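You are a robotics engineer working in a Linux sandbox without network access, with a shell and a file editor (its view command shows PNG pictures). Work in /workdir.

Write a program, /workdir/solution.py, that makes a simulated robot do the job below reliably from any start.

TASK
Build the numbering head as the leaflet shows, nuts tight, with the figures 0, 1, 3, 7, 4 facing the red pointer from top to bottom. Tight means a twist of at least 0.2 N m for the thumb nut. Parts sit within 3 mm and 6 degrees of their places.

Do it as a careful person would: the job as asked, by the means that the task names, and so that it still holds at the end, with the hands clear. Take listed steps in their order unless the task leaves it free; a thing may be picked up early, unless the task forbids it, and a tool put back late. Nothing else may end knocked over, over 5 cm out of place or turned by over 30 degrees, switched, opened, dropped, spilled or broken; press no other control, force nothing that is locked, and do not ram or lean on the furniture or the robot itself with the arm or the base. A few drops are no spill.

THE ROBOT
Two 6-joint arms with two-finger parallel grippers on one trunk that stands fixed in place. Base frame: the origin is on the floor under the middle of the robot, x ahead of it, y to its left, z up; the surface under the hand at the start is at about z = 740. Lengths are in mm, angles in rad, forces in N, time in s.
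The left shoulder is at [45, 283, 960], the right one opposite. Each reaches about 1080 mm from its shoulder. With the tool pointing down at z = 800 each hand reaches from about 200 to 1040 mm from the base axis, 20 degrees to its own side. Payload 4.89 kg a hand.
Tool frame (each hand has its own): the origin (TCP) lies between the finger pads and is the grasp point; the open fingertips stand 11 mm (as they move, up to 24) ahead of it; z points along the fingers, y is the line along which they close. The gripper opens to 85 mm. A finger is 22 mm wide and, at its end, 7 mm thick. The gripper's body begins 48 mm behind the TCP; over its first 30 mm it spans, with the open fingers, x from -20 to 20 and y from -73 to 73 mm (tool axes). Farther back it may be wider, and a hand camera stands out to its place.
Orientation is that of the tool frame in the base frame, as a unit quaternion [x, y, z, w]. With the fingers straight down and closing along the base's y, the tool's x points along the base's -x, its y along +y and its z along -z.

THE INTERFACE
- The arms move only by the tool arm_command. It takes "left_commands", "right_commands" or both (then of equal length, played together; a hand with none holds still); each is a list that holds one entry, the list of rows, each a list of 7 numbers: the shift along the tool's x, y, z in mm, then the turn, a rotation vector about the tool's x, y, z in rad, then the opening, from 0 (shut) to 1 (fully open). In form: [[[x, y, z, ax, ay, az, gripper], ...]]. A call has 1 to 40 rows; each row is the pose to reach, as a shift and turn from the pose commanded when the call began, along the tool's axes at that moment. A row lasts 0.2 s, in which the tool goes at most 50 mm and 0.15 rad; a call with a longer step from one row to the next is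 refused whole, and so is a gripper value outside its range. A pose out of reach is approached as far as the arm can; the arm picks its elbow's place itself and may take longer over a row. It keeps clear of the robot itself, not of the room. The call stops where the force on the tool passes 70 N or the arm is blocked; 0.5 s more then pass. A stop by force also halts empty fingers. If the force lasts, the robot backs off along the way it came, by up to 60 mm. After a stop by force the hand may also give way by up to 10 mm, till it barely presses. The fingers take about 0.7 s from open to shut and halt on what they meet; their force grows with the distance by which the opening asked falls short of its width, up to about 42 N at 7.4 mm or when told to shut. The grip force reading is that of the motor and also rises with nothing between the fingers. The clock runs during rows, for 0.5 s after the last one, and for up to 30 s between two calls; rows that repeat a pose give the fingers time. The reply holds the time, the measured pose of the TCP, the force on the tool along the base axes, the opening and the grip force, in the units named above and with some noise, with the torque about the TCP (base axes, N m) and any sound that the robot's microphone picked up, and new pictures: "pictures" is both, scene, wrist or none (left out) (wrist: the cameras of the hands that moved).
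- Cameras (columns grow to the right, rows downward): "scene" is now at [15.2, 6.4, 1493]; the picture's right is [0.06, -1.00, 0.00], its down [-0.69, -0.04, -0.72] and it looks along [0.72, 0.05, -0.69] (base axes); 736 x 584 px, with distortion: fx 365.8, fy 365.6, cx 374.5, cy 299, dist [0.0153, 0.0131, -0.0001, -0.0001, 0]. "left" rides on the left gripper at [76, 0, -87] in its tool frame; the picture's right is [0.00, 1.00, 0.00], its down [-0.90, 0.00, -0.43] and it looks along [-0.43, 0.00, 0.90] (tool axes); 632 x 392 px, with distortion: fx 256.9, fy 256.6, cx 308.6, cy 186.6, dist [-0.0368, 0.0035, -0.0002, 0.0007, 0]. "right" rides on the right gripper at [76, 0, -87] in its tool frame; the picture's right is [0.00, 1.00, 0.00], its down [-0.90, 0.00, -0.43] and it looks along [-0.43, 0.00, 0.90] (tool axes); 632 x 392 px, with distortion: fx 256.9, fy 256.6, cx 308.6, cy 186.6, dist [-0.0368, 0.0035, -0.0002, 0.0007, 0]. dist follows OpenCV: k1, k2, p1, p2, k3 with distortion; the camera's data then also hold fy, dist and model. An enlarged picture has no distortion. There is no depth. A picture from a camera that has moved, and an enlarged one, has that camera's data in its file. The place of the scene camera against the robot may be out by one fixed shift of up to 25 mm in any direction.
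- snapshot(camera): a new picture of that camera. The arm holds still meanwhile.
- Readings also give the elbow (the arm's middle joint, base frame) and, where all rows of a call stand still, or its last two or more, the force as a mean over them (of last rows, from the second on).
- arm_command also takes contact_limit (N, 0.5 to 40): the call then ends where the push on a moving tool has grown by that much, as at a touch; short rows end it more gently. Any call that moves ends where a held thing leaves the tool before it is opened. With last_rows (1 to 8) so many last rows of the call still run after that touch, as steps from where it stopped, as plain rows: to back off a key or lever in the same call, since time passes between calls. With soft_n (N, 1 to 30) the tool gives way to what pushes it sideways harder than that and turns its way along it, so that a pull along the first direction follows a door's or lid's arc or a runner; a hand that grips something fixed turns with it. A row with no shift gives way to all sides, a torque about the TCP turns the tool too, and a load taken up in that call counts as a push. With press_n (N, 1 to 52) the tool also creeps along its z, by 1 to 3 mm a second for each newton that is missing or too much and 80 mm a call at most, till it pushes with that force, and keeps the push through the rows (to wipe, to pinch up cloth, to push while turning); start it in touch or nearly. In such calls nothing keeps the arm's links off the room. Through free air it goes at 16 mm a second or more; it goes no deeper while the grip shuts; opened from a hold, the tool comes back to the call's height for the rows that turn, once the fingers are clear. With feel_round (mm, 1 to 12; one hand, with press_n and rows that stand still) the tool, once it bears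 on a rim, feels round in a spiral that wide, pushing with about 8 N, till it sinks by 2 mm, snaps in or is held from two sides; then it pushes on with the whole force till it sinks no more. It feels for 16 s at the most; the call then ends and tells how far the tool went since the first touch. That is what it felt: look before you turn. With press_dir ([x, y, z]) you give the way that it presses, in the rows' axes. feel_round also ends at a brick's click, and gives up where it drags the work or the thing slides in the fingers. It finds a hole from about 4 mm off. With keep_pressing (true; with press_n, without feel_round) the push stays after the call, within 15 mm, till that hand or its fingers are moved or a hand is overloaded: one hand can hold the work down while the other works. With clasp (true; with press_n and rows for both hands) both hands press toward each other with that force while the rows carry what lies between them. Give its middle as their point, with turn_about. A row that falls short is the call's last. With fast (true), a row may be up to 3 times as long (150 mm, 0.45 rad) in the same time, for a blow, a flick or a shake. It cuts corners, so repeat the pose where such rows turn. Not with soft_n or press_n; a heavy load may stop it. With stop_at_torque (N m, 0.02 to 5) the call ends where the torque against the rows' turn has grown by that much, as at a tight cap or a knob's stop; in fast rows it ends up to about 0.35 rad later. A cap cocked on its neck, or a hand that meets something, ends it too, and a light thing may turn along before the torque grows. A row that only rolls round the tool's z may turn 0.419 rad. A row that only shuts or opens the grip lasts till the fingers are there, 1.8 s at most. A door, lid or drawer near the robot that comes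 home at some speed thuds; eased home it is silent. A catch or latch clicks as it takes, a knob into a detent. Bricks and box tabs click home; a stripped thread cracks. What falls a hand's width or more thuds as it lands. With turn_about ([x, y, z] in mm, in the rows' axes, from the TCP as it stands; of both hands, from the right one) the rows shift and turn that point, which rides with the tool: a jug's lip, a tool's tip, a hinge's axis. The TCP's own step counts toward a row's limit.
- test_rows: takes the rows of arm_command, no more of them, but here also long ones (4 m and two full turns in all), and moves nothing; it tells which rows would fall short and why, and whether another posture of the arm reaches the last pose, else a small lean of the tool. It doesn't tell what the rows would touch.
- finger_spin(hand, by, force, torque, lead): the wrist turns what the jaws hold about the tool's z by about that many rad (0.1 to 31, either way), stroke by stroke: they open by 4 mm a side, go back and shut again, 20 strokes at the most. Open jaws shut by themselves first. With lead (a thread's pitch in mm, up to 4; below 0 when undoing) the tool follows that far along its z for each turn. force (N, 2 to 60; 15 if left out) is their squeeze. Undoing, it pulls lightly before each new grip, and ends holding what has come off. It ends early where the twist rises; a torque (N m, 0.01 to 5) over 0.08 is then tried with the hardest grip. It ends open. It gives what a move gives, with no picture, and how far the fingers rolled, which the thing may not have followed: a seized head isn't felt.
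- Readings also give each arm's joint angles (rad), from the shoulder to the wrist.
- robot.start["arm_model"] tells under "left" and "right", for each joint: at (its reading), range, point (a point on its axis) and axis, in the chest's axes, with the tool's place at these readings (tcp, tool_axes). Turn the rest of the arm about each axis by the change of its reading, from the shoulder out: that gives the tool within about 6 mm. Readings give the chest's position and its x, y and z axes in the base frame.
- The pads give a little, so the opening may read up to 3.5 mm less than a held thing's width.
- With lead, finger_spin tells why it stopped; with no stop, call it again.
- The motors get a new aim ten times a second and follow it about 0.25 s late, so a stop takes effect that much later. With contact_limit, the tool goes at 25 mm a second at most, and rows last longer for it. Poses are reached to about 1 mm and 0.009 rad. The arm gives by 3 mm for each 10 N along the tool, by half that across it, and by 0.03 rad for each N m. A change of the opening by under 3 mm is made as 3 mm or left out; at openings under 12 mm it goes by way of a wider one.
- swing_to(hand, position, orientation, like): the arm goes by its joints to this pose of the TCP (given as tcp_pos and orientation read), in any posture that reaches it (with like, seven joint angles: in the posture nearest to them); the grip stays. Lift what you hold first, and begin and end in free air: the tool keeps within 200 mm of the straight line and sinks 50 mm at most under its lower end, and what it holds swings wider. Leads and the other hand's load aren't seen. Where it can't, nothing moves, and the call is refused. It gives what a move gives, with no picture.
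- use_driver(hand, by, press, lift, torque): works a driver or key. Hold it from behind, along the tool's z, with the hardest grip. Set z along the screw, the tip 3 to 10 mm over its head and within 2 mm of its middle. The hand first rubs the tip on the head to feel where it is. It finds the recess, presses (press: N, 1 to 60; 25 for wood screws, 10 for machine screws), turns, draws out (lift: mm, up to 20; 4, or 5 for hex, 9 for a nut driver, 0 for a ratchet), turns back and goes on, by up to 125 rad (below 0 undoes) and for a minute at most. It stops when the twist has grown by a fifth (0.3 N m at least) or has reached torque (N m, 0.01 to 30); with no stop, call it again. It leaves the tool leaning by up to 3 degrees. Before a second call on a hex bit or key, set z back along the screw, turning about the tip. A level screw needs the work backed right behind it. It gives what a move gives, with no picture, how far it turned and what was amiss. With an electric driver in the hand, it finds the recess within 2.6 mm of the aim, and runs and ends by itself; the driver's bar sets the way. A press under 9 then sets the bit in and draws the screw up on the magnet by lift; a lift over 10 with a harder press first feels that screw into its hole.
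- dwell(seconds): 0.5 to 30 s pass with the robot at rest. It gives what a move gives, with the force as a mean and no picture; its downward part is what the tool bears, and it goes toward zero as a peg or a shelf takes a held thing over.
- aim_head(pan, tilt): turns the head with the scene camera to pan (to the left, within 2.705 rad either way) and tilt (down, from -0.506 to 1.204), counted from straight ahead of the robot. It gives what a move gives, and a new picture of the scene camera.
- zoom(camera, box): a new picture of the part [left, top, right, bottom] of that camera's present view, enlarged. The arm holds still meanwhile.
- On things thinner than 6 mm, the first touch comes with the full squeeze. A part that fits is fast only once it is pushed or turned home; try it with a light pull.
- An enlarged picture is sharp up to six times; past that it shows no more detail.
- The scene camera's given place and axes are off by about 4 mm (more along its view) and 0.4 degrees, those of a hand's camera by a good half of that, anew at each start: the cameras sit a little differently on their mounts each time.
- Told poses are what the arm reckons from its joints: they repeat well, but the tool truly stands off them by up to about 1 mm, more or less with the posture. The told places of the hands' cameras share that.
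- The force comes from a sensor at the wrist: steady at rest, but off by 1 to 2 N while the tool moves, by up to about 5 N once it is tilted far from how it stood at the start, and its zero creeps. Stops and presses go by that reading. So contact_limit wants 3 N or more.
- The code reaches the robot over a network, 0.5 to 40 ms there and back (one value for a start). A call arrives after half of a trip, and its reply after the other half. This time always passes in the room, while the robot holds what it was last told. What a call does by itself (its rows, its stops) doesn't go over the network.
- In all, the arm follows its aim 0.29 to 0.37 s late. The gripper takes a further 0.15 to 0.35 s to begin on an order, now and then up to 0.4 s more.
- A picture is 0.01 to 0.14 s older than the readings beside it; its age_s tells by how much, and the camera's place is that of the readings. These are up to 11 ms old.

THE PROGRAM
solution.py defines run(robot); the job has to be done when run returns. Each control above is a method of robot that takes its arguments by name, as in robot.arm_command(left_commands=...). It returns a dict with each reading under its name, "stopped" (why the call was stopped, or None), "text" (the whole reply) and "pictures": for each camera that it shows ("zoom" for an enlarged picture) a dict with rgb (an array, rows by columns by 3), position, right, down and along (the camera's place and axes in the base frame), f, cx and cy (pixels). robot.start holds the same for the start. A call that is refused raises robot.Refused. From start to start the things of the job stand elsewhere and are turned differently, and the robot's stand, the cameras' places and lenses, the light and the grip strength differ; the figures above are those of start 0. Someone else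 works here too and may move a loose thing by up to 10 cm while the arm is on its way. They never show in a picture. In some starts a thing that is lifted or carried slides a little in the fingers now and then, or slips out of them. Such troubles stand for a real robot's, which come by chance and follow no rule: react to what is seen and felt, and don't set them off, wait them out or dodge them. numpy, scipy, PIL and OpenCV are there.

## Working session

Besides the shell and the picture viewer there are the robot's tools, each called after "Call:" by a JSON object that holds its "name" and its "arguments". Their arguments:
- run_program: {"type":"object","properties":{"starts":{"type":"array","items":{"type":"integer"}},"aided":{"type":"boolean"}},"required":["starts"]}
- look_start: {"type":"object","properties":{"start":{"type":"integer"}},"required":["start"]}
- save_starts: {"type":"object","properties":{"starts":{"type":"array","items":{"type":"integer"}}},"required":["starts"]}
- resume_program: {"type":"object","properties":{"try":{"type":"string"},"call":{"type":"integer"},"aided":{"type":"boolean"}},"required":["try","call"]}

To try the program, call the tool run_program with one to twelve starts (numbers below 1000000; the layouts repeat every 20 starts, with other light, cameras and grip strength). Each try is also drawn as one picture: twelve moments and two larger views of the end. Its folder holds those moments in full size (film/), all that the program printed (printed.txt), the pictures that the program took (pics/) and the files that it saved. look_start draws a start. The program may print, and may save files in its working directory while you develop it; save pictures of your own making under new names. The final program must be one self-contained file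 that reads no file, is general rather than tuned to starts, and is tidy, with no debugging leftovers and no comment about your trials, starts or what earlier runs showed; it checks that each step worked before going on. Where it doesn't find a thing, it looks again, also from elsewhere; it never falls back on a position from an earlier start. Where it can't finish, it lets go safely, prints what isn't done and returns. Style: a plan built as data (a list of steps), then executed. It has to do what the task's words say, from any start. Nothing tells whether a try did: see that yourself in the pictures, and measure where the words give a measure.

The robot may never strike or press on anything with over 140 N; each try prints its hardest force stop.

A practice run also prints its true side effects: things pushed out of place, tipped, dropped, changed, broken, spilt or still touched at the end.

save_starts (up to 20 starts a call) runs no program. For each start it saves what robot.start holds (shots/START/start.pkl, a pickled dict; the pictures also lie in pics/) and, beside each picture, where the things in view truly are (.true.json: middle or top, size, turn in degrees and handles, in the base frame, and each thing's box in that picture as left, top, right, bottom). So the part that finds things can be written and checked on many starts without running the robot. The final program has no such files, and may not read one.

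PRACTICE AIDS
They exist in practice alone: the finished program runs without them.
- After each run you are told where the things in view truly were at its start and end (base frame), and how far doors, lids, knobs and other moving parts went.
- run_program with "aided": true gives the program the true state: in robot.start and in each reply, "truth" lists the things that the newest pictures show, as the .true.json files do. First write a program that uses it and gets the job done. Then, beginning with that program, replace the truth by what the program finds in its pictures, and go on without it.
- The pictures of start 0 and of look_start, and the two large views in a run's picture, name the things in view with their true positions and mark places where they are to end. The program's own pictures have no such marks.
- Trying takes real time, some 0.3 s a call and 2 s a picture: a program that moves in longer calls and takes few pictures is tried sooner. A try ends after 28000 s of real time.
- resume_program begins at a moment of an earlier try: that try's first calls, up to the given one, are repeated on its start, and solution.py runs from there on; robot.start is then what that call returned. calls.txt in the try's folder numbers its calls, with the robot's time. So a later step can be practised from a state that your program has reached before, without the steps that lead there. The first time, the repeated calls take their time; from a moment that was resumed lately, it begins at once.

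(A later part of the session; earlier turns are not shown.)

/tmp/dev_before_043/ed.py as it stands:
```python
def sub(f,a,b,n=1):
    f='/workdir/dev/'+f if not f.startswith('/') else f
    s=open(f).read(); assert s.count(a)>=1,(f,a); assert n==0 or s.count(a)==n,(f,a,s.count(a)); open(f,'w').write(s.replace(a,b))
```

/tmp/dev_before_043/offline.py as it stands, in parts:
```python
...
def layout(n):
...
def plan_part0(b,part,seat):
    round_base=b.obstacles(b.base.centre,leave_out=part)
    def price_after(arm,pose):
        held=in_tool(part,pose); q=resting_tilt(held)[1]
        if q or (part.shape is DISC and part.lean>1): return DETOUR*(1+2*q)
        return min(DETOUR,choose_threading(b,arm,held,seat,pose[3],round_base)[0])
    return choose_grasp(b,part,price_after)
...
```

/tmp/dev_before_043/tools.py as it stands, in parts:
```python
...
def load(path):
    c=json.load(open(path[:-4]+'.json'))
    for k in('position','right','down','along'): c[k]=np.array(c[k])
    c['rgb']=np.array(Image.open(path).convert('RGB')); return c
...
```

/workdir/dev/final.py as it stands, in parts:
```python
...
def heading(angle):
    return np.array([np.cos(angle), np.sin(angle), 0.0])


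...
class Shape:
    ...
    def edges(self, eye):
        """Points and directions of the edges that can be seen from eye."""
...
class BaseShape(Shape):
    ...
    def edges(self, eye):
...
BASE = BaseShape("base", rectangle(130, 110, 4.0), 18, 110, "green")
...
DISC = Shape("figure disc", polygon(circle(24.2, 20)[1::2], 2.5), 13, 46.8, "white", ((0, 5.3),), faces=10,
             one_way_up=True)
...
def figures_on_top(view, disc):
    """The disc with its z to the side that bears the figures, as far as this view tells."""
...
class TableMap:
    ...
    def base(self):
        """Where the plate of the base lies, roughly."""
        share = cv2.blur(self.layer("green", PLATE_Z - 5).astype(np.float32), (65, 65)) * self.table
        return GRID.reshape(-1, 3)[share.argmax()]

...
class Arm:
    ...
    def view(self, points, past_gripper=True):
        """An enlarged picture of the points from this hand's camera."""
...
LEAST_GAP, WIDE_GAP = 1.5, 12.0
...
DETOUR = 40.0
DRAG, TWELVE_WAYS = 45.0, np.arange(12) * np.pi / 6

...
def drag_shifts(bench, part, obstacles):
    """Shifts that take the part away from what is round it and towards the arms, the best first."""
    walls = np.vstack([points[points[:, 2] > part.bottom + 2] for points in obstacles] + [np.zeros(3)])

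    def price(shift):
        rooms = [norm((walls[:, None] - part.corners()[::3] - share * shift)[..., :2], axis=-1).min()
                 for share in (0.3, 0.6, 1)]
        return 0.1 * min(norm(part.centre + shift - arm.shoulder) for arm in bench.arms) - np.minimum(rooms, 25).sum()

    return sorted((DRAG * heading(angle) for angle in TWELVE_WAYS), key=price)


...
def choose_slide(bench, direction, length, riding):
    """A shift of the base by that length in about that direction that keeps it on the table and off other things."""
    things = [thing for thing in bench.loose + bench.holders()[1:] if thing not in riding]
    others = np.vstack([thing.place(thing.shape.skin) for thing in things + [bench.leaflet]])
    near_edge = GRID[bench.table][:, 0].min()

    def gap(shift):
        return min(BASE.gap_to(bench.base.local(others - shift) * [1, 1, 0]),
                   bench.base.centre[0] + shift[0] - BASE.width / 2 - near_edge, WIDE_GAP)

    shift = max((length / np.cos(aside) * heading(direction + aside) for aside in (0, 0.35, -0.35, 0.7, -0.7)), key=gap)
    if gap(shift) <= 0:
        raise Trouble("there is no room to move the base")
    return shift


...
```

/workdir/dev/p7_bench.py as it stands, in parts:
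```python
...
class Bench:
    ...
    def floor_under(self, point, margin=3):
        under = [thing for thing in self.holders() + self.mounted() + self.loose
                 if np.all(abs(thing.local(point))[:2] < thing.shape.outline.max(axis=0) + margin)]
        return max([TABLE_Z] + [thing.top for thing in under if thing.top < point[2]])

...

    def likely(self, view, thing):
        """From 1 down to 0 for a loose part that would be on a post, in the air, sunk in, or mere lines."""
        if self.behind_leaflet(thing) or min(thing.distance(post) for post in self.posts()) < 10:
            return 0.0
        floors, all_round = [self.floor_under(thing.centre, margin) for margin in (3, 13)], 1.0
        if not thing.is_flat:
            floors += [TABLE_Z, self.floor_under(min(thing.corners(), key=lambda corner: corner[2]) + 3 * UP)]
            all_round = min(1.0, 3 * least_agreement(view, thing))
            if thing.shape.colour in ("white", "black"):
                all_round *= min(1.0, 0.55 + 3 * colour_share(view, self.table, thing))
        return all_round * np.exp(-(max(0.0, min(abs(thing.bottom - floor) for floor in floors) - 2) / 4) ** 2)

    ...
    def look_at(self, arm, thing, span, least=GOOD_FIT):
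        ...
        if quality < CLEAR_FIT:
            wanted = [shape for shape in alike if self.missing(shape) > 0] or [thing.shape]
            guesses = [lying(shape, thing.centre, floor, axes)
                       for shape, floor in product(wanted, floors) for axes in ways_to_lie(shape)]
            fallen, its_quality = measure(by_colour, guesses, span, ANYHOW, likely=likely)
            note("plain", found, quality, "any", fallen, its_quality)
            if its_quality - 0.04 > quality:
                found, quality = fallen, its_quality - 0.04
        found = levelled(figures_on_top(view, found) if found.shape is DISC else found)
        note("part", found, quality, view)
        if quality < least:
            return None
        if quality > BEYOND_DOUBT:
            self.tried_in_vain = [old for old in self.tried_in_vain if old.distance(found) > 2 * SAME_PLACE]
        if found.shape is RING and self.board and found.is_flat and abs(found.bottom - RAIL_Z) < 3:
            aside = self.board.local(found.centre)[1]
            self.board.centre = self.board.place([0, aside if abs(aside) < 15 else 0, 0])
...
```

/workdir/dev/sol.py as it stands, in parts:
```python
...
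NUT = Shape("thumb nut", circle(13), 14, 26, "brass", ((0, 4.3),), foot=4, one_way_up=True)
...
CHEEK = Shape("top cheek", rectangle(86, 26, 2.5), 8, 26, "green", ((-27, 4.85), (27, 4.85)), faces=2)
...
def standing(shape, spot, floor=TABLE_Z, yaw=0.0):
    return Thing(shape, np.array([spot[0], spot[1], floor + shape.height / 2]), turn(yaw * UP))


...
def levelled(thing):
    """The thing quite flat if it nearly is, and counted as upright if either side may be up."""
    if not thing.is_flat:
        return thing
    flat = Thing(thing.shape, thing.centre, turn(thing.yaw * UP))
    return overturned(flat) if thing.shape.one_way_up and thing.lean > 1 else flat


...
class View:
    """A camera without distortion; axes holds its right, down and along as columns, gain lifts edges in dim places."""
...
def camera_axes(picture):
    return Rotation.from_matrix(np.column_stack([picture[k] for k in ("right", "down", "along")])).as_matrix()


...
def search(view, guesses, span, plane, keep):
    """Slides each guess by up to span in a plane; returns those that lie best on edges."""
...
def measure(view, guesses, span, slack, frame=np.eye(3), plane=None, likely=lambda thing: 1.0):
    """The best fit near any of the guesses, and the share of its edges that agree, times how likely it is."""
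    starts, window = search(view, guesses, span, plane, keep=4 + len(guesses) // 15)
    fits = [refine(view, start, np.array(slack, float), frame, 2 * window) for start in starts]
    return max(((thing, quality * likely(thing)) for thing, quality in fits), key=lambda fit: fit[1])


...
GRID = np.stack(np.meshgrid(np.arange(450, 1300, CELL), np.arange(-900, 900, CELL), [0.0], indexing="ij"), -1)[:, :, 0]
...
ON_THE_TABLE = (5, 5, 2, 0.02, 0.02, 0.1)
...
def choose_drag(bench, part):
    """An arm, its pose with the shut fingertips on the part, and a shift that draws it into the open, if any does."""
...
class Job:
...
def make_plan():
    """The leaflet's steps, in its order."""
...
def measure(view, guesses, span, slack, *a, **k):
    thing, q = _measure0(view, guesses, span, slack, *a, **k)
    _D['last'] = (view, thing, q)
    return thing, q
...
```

```bash
cd /workdir && cp dev/final.py solution.py && md5sum solution.py; cat runs/044_start74/pics/295_zoom.json; echo; cat runs/044_start74/pics/303_zoom.json; echo; grep -A8 "STEP put on the top cheek" runs/045_start74/log.txt | cut -c1-250; grep -E "survey|eye error|head shift" runs/045_start74/log.txt | cut -c1-900; cat dev/offline.py | head -60
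```

```text
d5aec70000f8306bdf71922c17987ebd  solution.py
{"position": [813.1, -212.4, 913.8], "right": [0.9316, 0.3635, 0.0024], "down": [0.326, -0.8383, 0.4371], "along": [0.1609, -0.4064, -0.8994], "f": 576.8, "cx": 325.3, "cy": 225.6, "age_s": 0.028}
{"position": [736.5, -284.5, 1000.7], "right": [-0.0071, 1.0, 0.0017], "down": [0.9028, 0.0057, 0.4299], "along": [0.4299, 0.0045, -0.9028], "f": 738.8, "cx": 319.5, "cy": 321.6, "age_s": 0.046}
253 t483 STEP put on the top cheek
253 t483 grasp right [ 840.7  -283.2   765.33   -1.2     0.  ] 44 True 
258 t498 part cheek[ 843.73 -282.97  741.9 ] y111.7 a[0. 0.] 0.81
258 t498 grasp right [ 843.73 -282.97  765.33   -1.19    0.  ] 44 True 
260 t500 part cheek[ 843.58 -282.59  742.51] y111.7 a[0. 0.] 0.80
260 t500 grasp right [ 843.58 -282.59  765.33   -1.19    0.  ] 44 True 
262 t503 grip [0.12 0.19 0.57] 26.00 [-1.0, 0.3, -0.5]
266 t511 base base[742.63  33.7  748.83] y31.7 a[-0.2 -0. ] 0.71
267 t511 held cheek[-0.2   0.02 23.32] y0.0 a[ 0.6 -0.2] 0.71 cheek[-0.15  0.   23.39] y0.0 a[ 0.  -0.2]
13 t40 eye error [-0.55 -1.9  -1.9 ]
20 t61 eye error [-3.62 -1.16 -1.75]
22 t67 head shift [ 2.17 13.05  2.85]
26 t67 survey base[741.05  33.62 749.22] y31.4 a[ 0.2 -0.1] leaflet[1018.79  152.83  872.16] y-1.4 a[-50.8   1.3] board[ 924.   -136.67  744.  ] y-1.2 a[0. 0.] disc[668.28 215.52 746.5 ] y24.7 a[0. 0.] disc[688.42 603.17 746.5 ] y8.8 a[0. 0.] disc[864.84 227.81 746.5 ] y27.4 a[0. 0.] disc[779.1  251.12 746.5 ] y-4.6 a[0. 0.] disc[700.12 298.23 746.5 ] y7.9 a[0. 0.] ring[1043.76 -139.27  758.5 ] y-1.2 a[0. 0.] ring[ 983.92 -138.01  758.5 ] y-1.2 a[0. 0.] ring[ 924.01 -136.68  758.5 ] y-1.2 a[0. 0.] ring[ 864.2  -135.34  758.5 ] y-1.2 a[0. 0.] ring[ 804.23 -134.08  758.5 ] y-1.2 a[0. 0.] nut[597.53 -57.66 747.  ] y-0.0 a[0.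 0.] nut[901.98  64.01 747.  ] y-0.4 a[0. 0.] sleeve[884.86 -14.52 795.  ] y1.7 a[0. 0.] cheek[ 840.7 -283.2  744. ] y111.1 a[0. 0.]
"""Plans every step on all layouts from the truth; prints grasps that are indirect or missing."""
import sys; sys.path.insert(0,'/workdir/dev')
from dbg import *
KIND={'spacer ring':RING,'figure disc':DISC,'thumb nut':NUT,'distance sleeve':SLEEVE,'top cheek':CHEEK}
def truth(n):
    seen={}
    for m in [k for k in (n,n+20,n+40,n+1000) if glob.glob('/workdir/shots/%d'%k)]:
        for f in glob.glob('/workdir/shots/%d/pics/*.true.json'%m):
            for t in json.load(open(f))['things']: seen[(t['name'],round(t['centre'][0]/10),round(t['centre'][1]/10))]=t
    return list(seen.values())
def layout(n):
    b=Bench(FakeRobot(n)); T=truth(n)
    for t in T:
        c=np.array(t['centre']); yaw=np.radians(t['yaw']-90)
        if t['name'] in KIND:
            sh=KIND[t['name']]
            if any(norm(o.centre-c)<12 for o in b.loose): continue
            b.loose.append(standing(sh,c,{RING:RAIL_Z,SLEEVE:750}.get(sh,740),yaw))
        elif 'base' in t['name']: b.base=standing(BASE,c,yaw=yaw)
    b.find_holders(b.loose)
    c=load('/workdir/shots/%d/pics/000_scene.png'%n)
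    D=[t for t in json.load(open('/workdir/shots/%d/pics/000_scene.true.json'%n))['things']]
    from scipy.optimize import least_squares
    e=least_squares(lambda e:np.concatenate([proj(c,np.array(t['centre'])-e)-[(t['box'][0]+t['box'][2])/2,(t['box'][1]+t['box'][3])/2] for t in D if 'box' in t and t['name'] in('figure disc','thumb nut','spacer ring')]+[e*0.03]),np.zeros(3),loss='soft_l1').x
    c['rgb']=cv2.undistort(c['rgb'],np.array([[c['f'],0,c['cx']],[0,c['f'],c['cy']],[0,0,1]]),np.array(c['dist']))
    m=TableMap([[View(c,c['position']+e)]]); b.table=m.table
    try: b.leaflet=m.leaflet()
    except Trouble: print('no leaflet'); b.leaflet=Thing(LEAFLET,np.array([1500,0,872.]))
    for a in b.arms: a.bound=np.max(a.sign*GRID[b.table][:,1])-WALL_GAP
    return b
def plan_part0(b,part,seat):
    round_base=b.obstacles(b.base.centre,leave_out=part)
    def price_after(arm,pose):
        held=in_tool(part,pose); q=resting_tilt(held)[1]
        if q or (part.shape is DISC and part.lean>1): return DETOUR*(1+2*q)
        return min(DETOUR,choose_threading(b,arm,held,seat,pose[3],round_base)[0])
    return choose_grasp(b,part,price_after)
def plan_part(*a):
    g=plan_part0(*a)
    if g is None: raise Trouble('none')
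    return g
if __name__=='__main__':
  for n in map(int,sys.argv[1:]):
    b=layout(n); out=[]
    for step in make_plan():
        if step.action is not Job.mount: continue
        s=step.arguments[0]
        P=[t for t in b.loose if t.shape is s.shape]
        if not P: out.append('?'); b.filled.append(s); continue
        part=min(P,key=lambda t:(t.distance(b.base)>90,t.centre[0]))
        try: g=plan_part(b,part,s); out.append('%s%.0f%s'%(g.arm.side[0].upper(),np.degrees(g.pose[4]),'' if g.direct else '*'))
        except Trouble as t: out.append('NONE(%s)'%s.shape.name)
        b.loose.remove(part); b.filled.append(s)
    print(n,[round(a.bound) for a in b.arms],b.leaflet.centre[:2].round(),' '.join(out),flush=True)
```

```bash
cd /workdir && cat dev/dbg.py | head -40; python3 - <<'E'
import glob,re,collections,numpy as np
Z=collections.defaultdict(list)
for f in glob.glob('runs/0[2-4]*/log.txt'):
    if not re.search(r'runs/(020|036|042|043|045)',f): continue
    for l in open(f):
        m=re.search(r' part (\w+)\[\s*(\S+)\s+(\S+)\s+(\S+?)\s*\] y\S+ a\[\s*-?0\.\s+-?0\.\s*\] (\S+)',l)
        if m and float(m.group(5))>0.6: Z[m.group(1)].append(float(m.group(4)))
for k,v in Z.items(): print(k,len(v),np.percentile(v,[0,5,25,50,75,95,100]).round(1))
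E
```

```text
import sys; sys.path.insert(0,'/workdir/dev')
from tools import *
import sol
from sol import *
def overlay(view,things,scale=1,text=''):
    im=view.rgb.copy(); im[view.cover>0]=(im[view.cover>0]*0.7+np.array([0,0,70])).astype(np.uint8)
    im=cv2.resize(im,None,fx=scale,fy=scale,interpolation=cv2.INTER_CUBIC)
    for t in things:
        _,px,_=seen_edges(view,t)
        for p in px: cv2.circle(im,tuple(np.round(((p+.5)*scale-.5)*16).astype(int).clip(-1e6,1e6).astype(int)),12,(255,0,255),-1,cv2.LINE_AA,4)
    cv2.putText(im,text,(3,14),0,0.5,(255,255,0),1)
    return im
def sheet(ims,cols,out='/tmp/a.png',sc=1):
    h=max(i.shape[0] for i in ims); w=max(i.shape[1] for i in ims)
    S=np.zeros((h*((len(ims)+cols-1)//cols),w*cols,3),np.uint8)
    for k,i in enumerate(ims): S[k//cols*h:k//cols*h+i.shape[0],k%cols*w:k%cols*w+i.shape[1]]=i
    if sc!=1: S=cv2.resize(S,None,fx=sc,fy=sc,interpolation=cv2.INTER_AREA)
    Image.fromarray(S).save(out)
def desc(t): return '%s c=%s yaw=%.2f axis=%s'%(t.shape.name,t.centre.round(2),np.degrees(t.yaw),np.degrees(t.axes[:2,2]).round(2))

def loadview(path):
    d=pickle.load(open(path,'rb'))
    v=View(dict(rgb=d['rgb'],f=d['f'],cx=d['middle'][0],cy=d['middle'][1]),d['eye'],d['axes']); v.cover=d['cover'].astype(np.float32)
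    shape={s.name:s for s in (RING,NUT,DISC,SLEEVE,CHEEK)}[d['name']]
    return v,Thing(shape,d['centre'],d['taxes'])

import glob, re
def zooms(run):
    """call number -> picture path"""
    calls=[int(l.split()[0].strip('.:')) for l in open(run+'/calls.txt') if ' zoom' in l[:40] or 'zoom(' in l[:40]]
    return dict(zip(calls,sorted(glob.glob(run+'/pics/*_zoom.png'))))
def logged(run,kind):
    """(call, name, centre, yaw, lean vec, quality) of logged fits"""
    for l in open(run+'/log.txt'):
        w=l.split()
        if len(w)>3 and w[2]==kind:
            m=re.search(r' (\w+)\[([^\]]*)\] y(-?[\d.]+) a\[([^\]]*)\] ([\d.]+)',l)
            yield int(w[0]),m[1],np.array(m[2].split(),float),np.radians(float(m[3])),np.radians(np.array(m[4].split(),float)),float(m[5])

class FakeRobot:
ring 250 [757.6 758.1 758.3 758.4 758.7 760.3 761.4]
disc 279 [746.1 746.3 746.5 746.7 746.9 747.1 749.5]
sleeve 40 [792.8 793.2 793.7 794.  794.3 794.5 796.2]
cheek 48 [741.9 742.3 742.8 743.1 743.6 745.5 746.2]
nut 89 [745.2 745.5 745.8 746.1 746.3 748.1 748.8]
```

```bash
cd /workdir && cat > dev/t_cheek.py <<'E'
"""Refits the cheek in the pictures of 044_start74 and asks for a grasp."""
import sys; sys.path.insert(0,'/workdir/dev')
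from offline import *
from PIL import Image
b=layout(14); arm=b.arms[1]
b.loose=[t for t in b.loose if t.shape is NUT]
b.filled=[s.arguments[0] for s in make_plan()[:13] if s.action is Job.mount]
seat=make_plan()[14].arguments[0]
for n in (295,303,312,320,329,337):
    c=json.load(open('/workdir/runs/044_start74/pics/%d_zoom.json'%n)); c['rgb']=np.array(Image.open('/workdir/runs/044_start74/pics/%d_zoom.png'%n).convert('RGB'))
    axes=camera_axes(c); tool=axes@np.array([[0,1,0],[-.9,0,-.43],[-.43,0,.9]])
    eye=np.array(c['position'])+tool@np.array([3.62-.4,1.16,1.75])
    v=View(c,eye,axes); ray=axes@[(316-c['cx'])/c['f'],(196-c['cy'])/c['f'],1]; spot=eye+ray*(744-eye[2])/ray[2]
    part,q=measure(v,[standing(CHEEK,spot,yaw=np.radians(111)+k) for k in(-.1,0,.1)],35,ON_THE_TABLE)
    part=levelled(part)
    if hasattr(b,'unsunk'): part=b.unsunk(part,eye)
    g=plan_part0(b,part,seat); print(n,part.centre.round(2),round(q,2),'grasp' if g else 'NO GRASP', 'drag', choose_drag(b,part)[2])
print(GRID[b.table].min(0),GRID[b.table].max(0))
E
python3 dev/t_cheek.py
```

```text
295 [ 843.63 -283.61  742.08] 0.85 grasp drag [-45.   0.   0.]
303 [ 800.32 -283.13  741.71] 0.74 NO GRASP drag [-45.   0.   0.]
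312 [ 756.31 -283.25  741.53] 0.75 NO GRASP drag [-45.   0.   0.]
320 [ 711.71 -283.13  741.73] 0.74 NO GRASP drag [-45.   0.   0.]
329 [ 667.85 -283.18  741.63] 0.78 NO GRASP drag [-45.   0.   0.]
337 [ 623.58 -282.99  741.56] 0.77 NO GRASP drag [-45.   0.   0.]
[ 592. -446.    0.] [1152.  748.    0.]
```

```bash
cd /workdir && cp -r dev /tmp/dev_before_046 && grep -n "levelled(figures_on_top" -B2 -A6 dev/p7_bench.py && cat > /tmp/e4.py <<'E'
import sys; sys.path.insert(0,'/workdir/dev')
from ed import sub
sub('p7_bench.py', '''    def likely(self, view, thing):''', '''    def unsunk(self, thing, eye):
        """The thing moved up the line of sight, if it seems to be sunk into what bears it."""
        sight = (thing.centre - eye) / (thing.centre - eye)[2]
        floor = self.floor_under(np.array([*thing.centre[:2], thing.bottom + 4]))
        return replace(thing, centre=thing.centre + sight * max(0.0, floor - thing.bottom))

    def from_edge(self, point):
        """How far the point lies inside the table's edges."""
        top = GRID[self.table]
        return np.minimum(point - top.min(axis=0), top.max(axis=0) - point)[:2].min()

    def likely(self, view, thing):''')
sub('p7_bench.py', "found = levelled(figures_on_top(view, found) if found.shape is DISC else found)",
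    "found = self.unsunk(levelled(figures_on_top(view, found) if found.shape is DISC else found), view.eye)")
sub('p8_plan.py', '''    """Shifts that take the part away from what is round it and towards the arms, the best first."""''',
 '''    """Shifts that take the part away from what is round it and towards the arms, but not near an edge; best first."""''')
sub('p8_plan.py', '''    return sorted((DRAG * heading(angle) for angle in TWELVE_WAYS), key=price)
''', '''    least = min(EDGE_GAP, bench.from_edge(part.centre) - 1)
    shifts = [DRAG * heading(angle) for angle in TWELVE_WAYS]
    return sorted((shift for shift in shifts if bench.from_edge(part.centre + shift) > least), key=price)
''')
sub('p8_plan.py', "DRAG, TWELVE_WAYS = 45.0, np.arange(12) * np.pi / 6", "DRAG, EDGE_GAP, TWELVE_WAYS = 45.0, 70.0, np.arange(12) * np.pi / 6")
sub('p8_plan.py', '''    near_edge = GRID[bench.table][:, 0].min()
''', '')
sub('p8_plan.py', "bench.base.centre[0] + shift[0] - BASE.width / 2 - near_edge, WIDE_GAP)", "bench.from_edge(bench.base.centre + shift) - BASE.width / 2, WIDE_GAP)")
E
python3 /tmp/e4.py && ./build.sh && awk 'length>120' dev/final.py; diff /tmp/final_044.py dev/final.py; python3 dev/t_cheek.py
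```

```text
411-            if its_quality - 0.04 > quality:
412-                found, quality = fallen, its_quality - 0.04
413:        found = levelled(figures_on_top(view, found) if found.shape is DISC else found)
414-        note("part", found, quality, view)
415-        if quality < least:
416-            return None
417-        if quality > BEYOND_DOUBT:
418-            self.tried_in_vain = [old for old in self.tried_in_vain if old.distance(found) > 2 * SAME_PLACE]
419-        if found.shape is RING and self.board and found.is_flat and abs(found.bottom - RAIL_Z) < 3:
1056a1057,1067
>     def unsunk(self, thing, eye):
>         """The thing moved up the line of sight, if it seems to be sunk into what bears it."""
>         sight = (thing.centre - eye) / (thing.centre - eye)[2]
>         floor = self.floor_under(np.array([*thing.centre[:2], thing.bottom + 4]))
>         return replace(thing, centre=thing.centre + sight * max(0.0, floor - thing.bottom))
> 
>     def from_edge(self, point):
>         """How far the point lies inside the table's edges."""
>         top = GRID[self.table]
>         return np.minimum(point - top.min(axis=0), top.max(axis=0) - point)[:2].min()
> 
1335c1346
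<         found = levelled(figures_on_top(view, found) if found.shape is DISC else found)
---
>         found = self.unsunk(levelled(figures_on_top(view, found) if found.shape is DISC else found), view.eye)
1381c1392
< DRAG, TWELVE_WAYS = 45.0, np.arange(12) * np.pi / 6
---
> DRAG, EDGE_GAP, TWELVE_WAYS = 45.0, 70.0, np.arange(12) * np.pi / 6
1476c1487
<     """Shifts that take the part away from what is round it and towards the arms, the best first."""
---
>     """Shifts that take the part away from what is round it and towards the arms, but not near an edge; best first."""
1484c1495,1497
<     return sorted((DRAG * heading(angle) for angle in TWELVE_WAYS), key=price)
---
>     least = min(EDGE_GAP, bench.from_edge(part.centre) - 1)
>     shifts = [DRAG * heading(angle) for angle in TWELVE_WAYS]
>     return sorted((shift for shift in shifts if bench.from_edge(part.centre + shift) > least), key=price)
1510d1522
<     near_edge = GRID[bench.table][:, 0].min()
1514c1526
<                    bench.base.centre[0] + shift[0] - BASE.width / 2 - near_edge, WIDE_GAP)
---
>                    bench.from_edge(bench.base.centre + shift) - BASE.width / 2, WIDE_GAP)
295 [ 843.28 -282.76  744.  ] 0.85 grasp drag [-45.   0.   0.]
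303 [ 799.72 -283.13  744.  ] 0.74 grasp drag [-45.   0.   0.]
312 [ 755.68 -283.23  744.  ] 0.75 grasp drag [-45.   0.   0.]
320 [ 711.14 -283.13  744.  ] 0.74 grasp drag [-45.   0.   0.]
329 [ 667.24 -283.17  744.  ] 0.78 grasp drag [ -0. -45.   0.]
337 [ 622.97 -282.98  744.  ] 0.77 grasp drag [ -0. -45.   0.]
[ 592. -446.    0.] [1152.  748.    0.]
```

```bash
cd /workdir && python3 - <<'E'
import json,glob,re
# pictures of start 67's second disc, to see where its 3.5 degrees came from
fs=sorted(glob.glob('runs/044_start67/pics/*_zoom.png'))
print(len(fs)); print(' '.join(f.split('/')[-1][:3] for f in fs))
E
grep -n "slipped\|isn't where" -c runs/044_start*/printed.txt
```

```text
117
005 006 007 008 011 013 016 022 024 027 031 032 033 034 035 040 042 049 050 057 058 062 065 069 070 071 072 076 079 085 086 093 094 100 102 108 109 116 117 124 127 133 134 140 141 148 150 155 156 163 164 171 173 179 180 186 187 193 196 201 202 209 210 216 219 224 225 231 232 239 241 247 248 254 255 262 264 269 270 277 278 281 283 288 289 296 297 298 299 303 305 310 311 318 319 322 324 329 330 339 340 342 343 344 353 354 359 361 366 367 376 377 381 382 383 392 393
runs/044_start65/printed.txt:0
runs/044_start66/printed.txt:1
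runs/044_start67/printed.txt:1
runs/044_start68/printed.txt:0
runs/044_start69/printed.txt:0
runs/044_start70/printed.txt:4
runs/044_start71/printed.txt:0
runs/044_start72/printed.txt:0
runs/044_start73/printed.txt:1
runs/044_start74/printed.txt:1
runs/044_start75/printed.txt:0
runs/044_start76/printed.txt:0
```

```bash
cd /workdir && cp dev/sol.py solution.py
```

```text
(no output)
```

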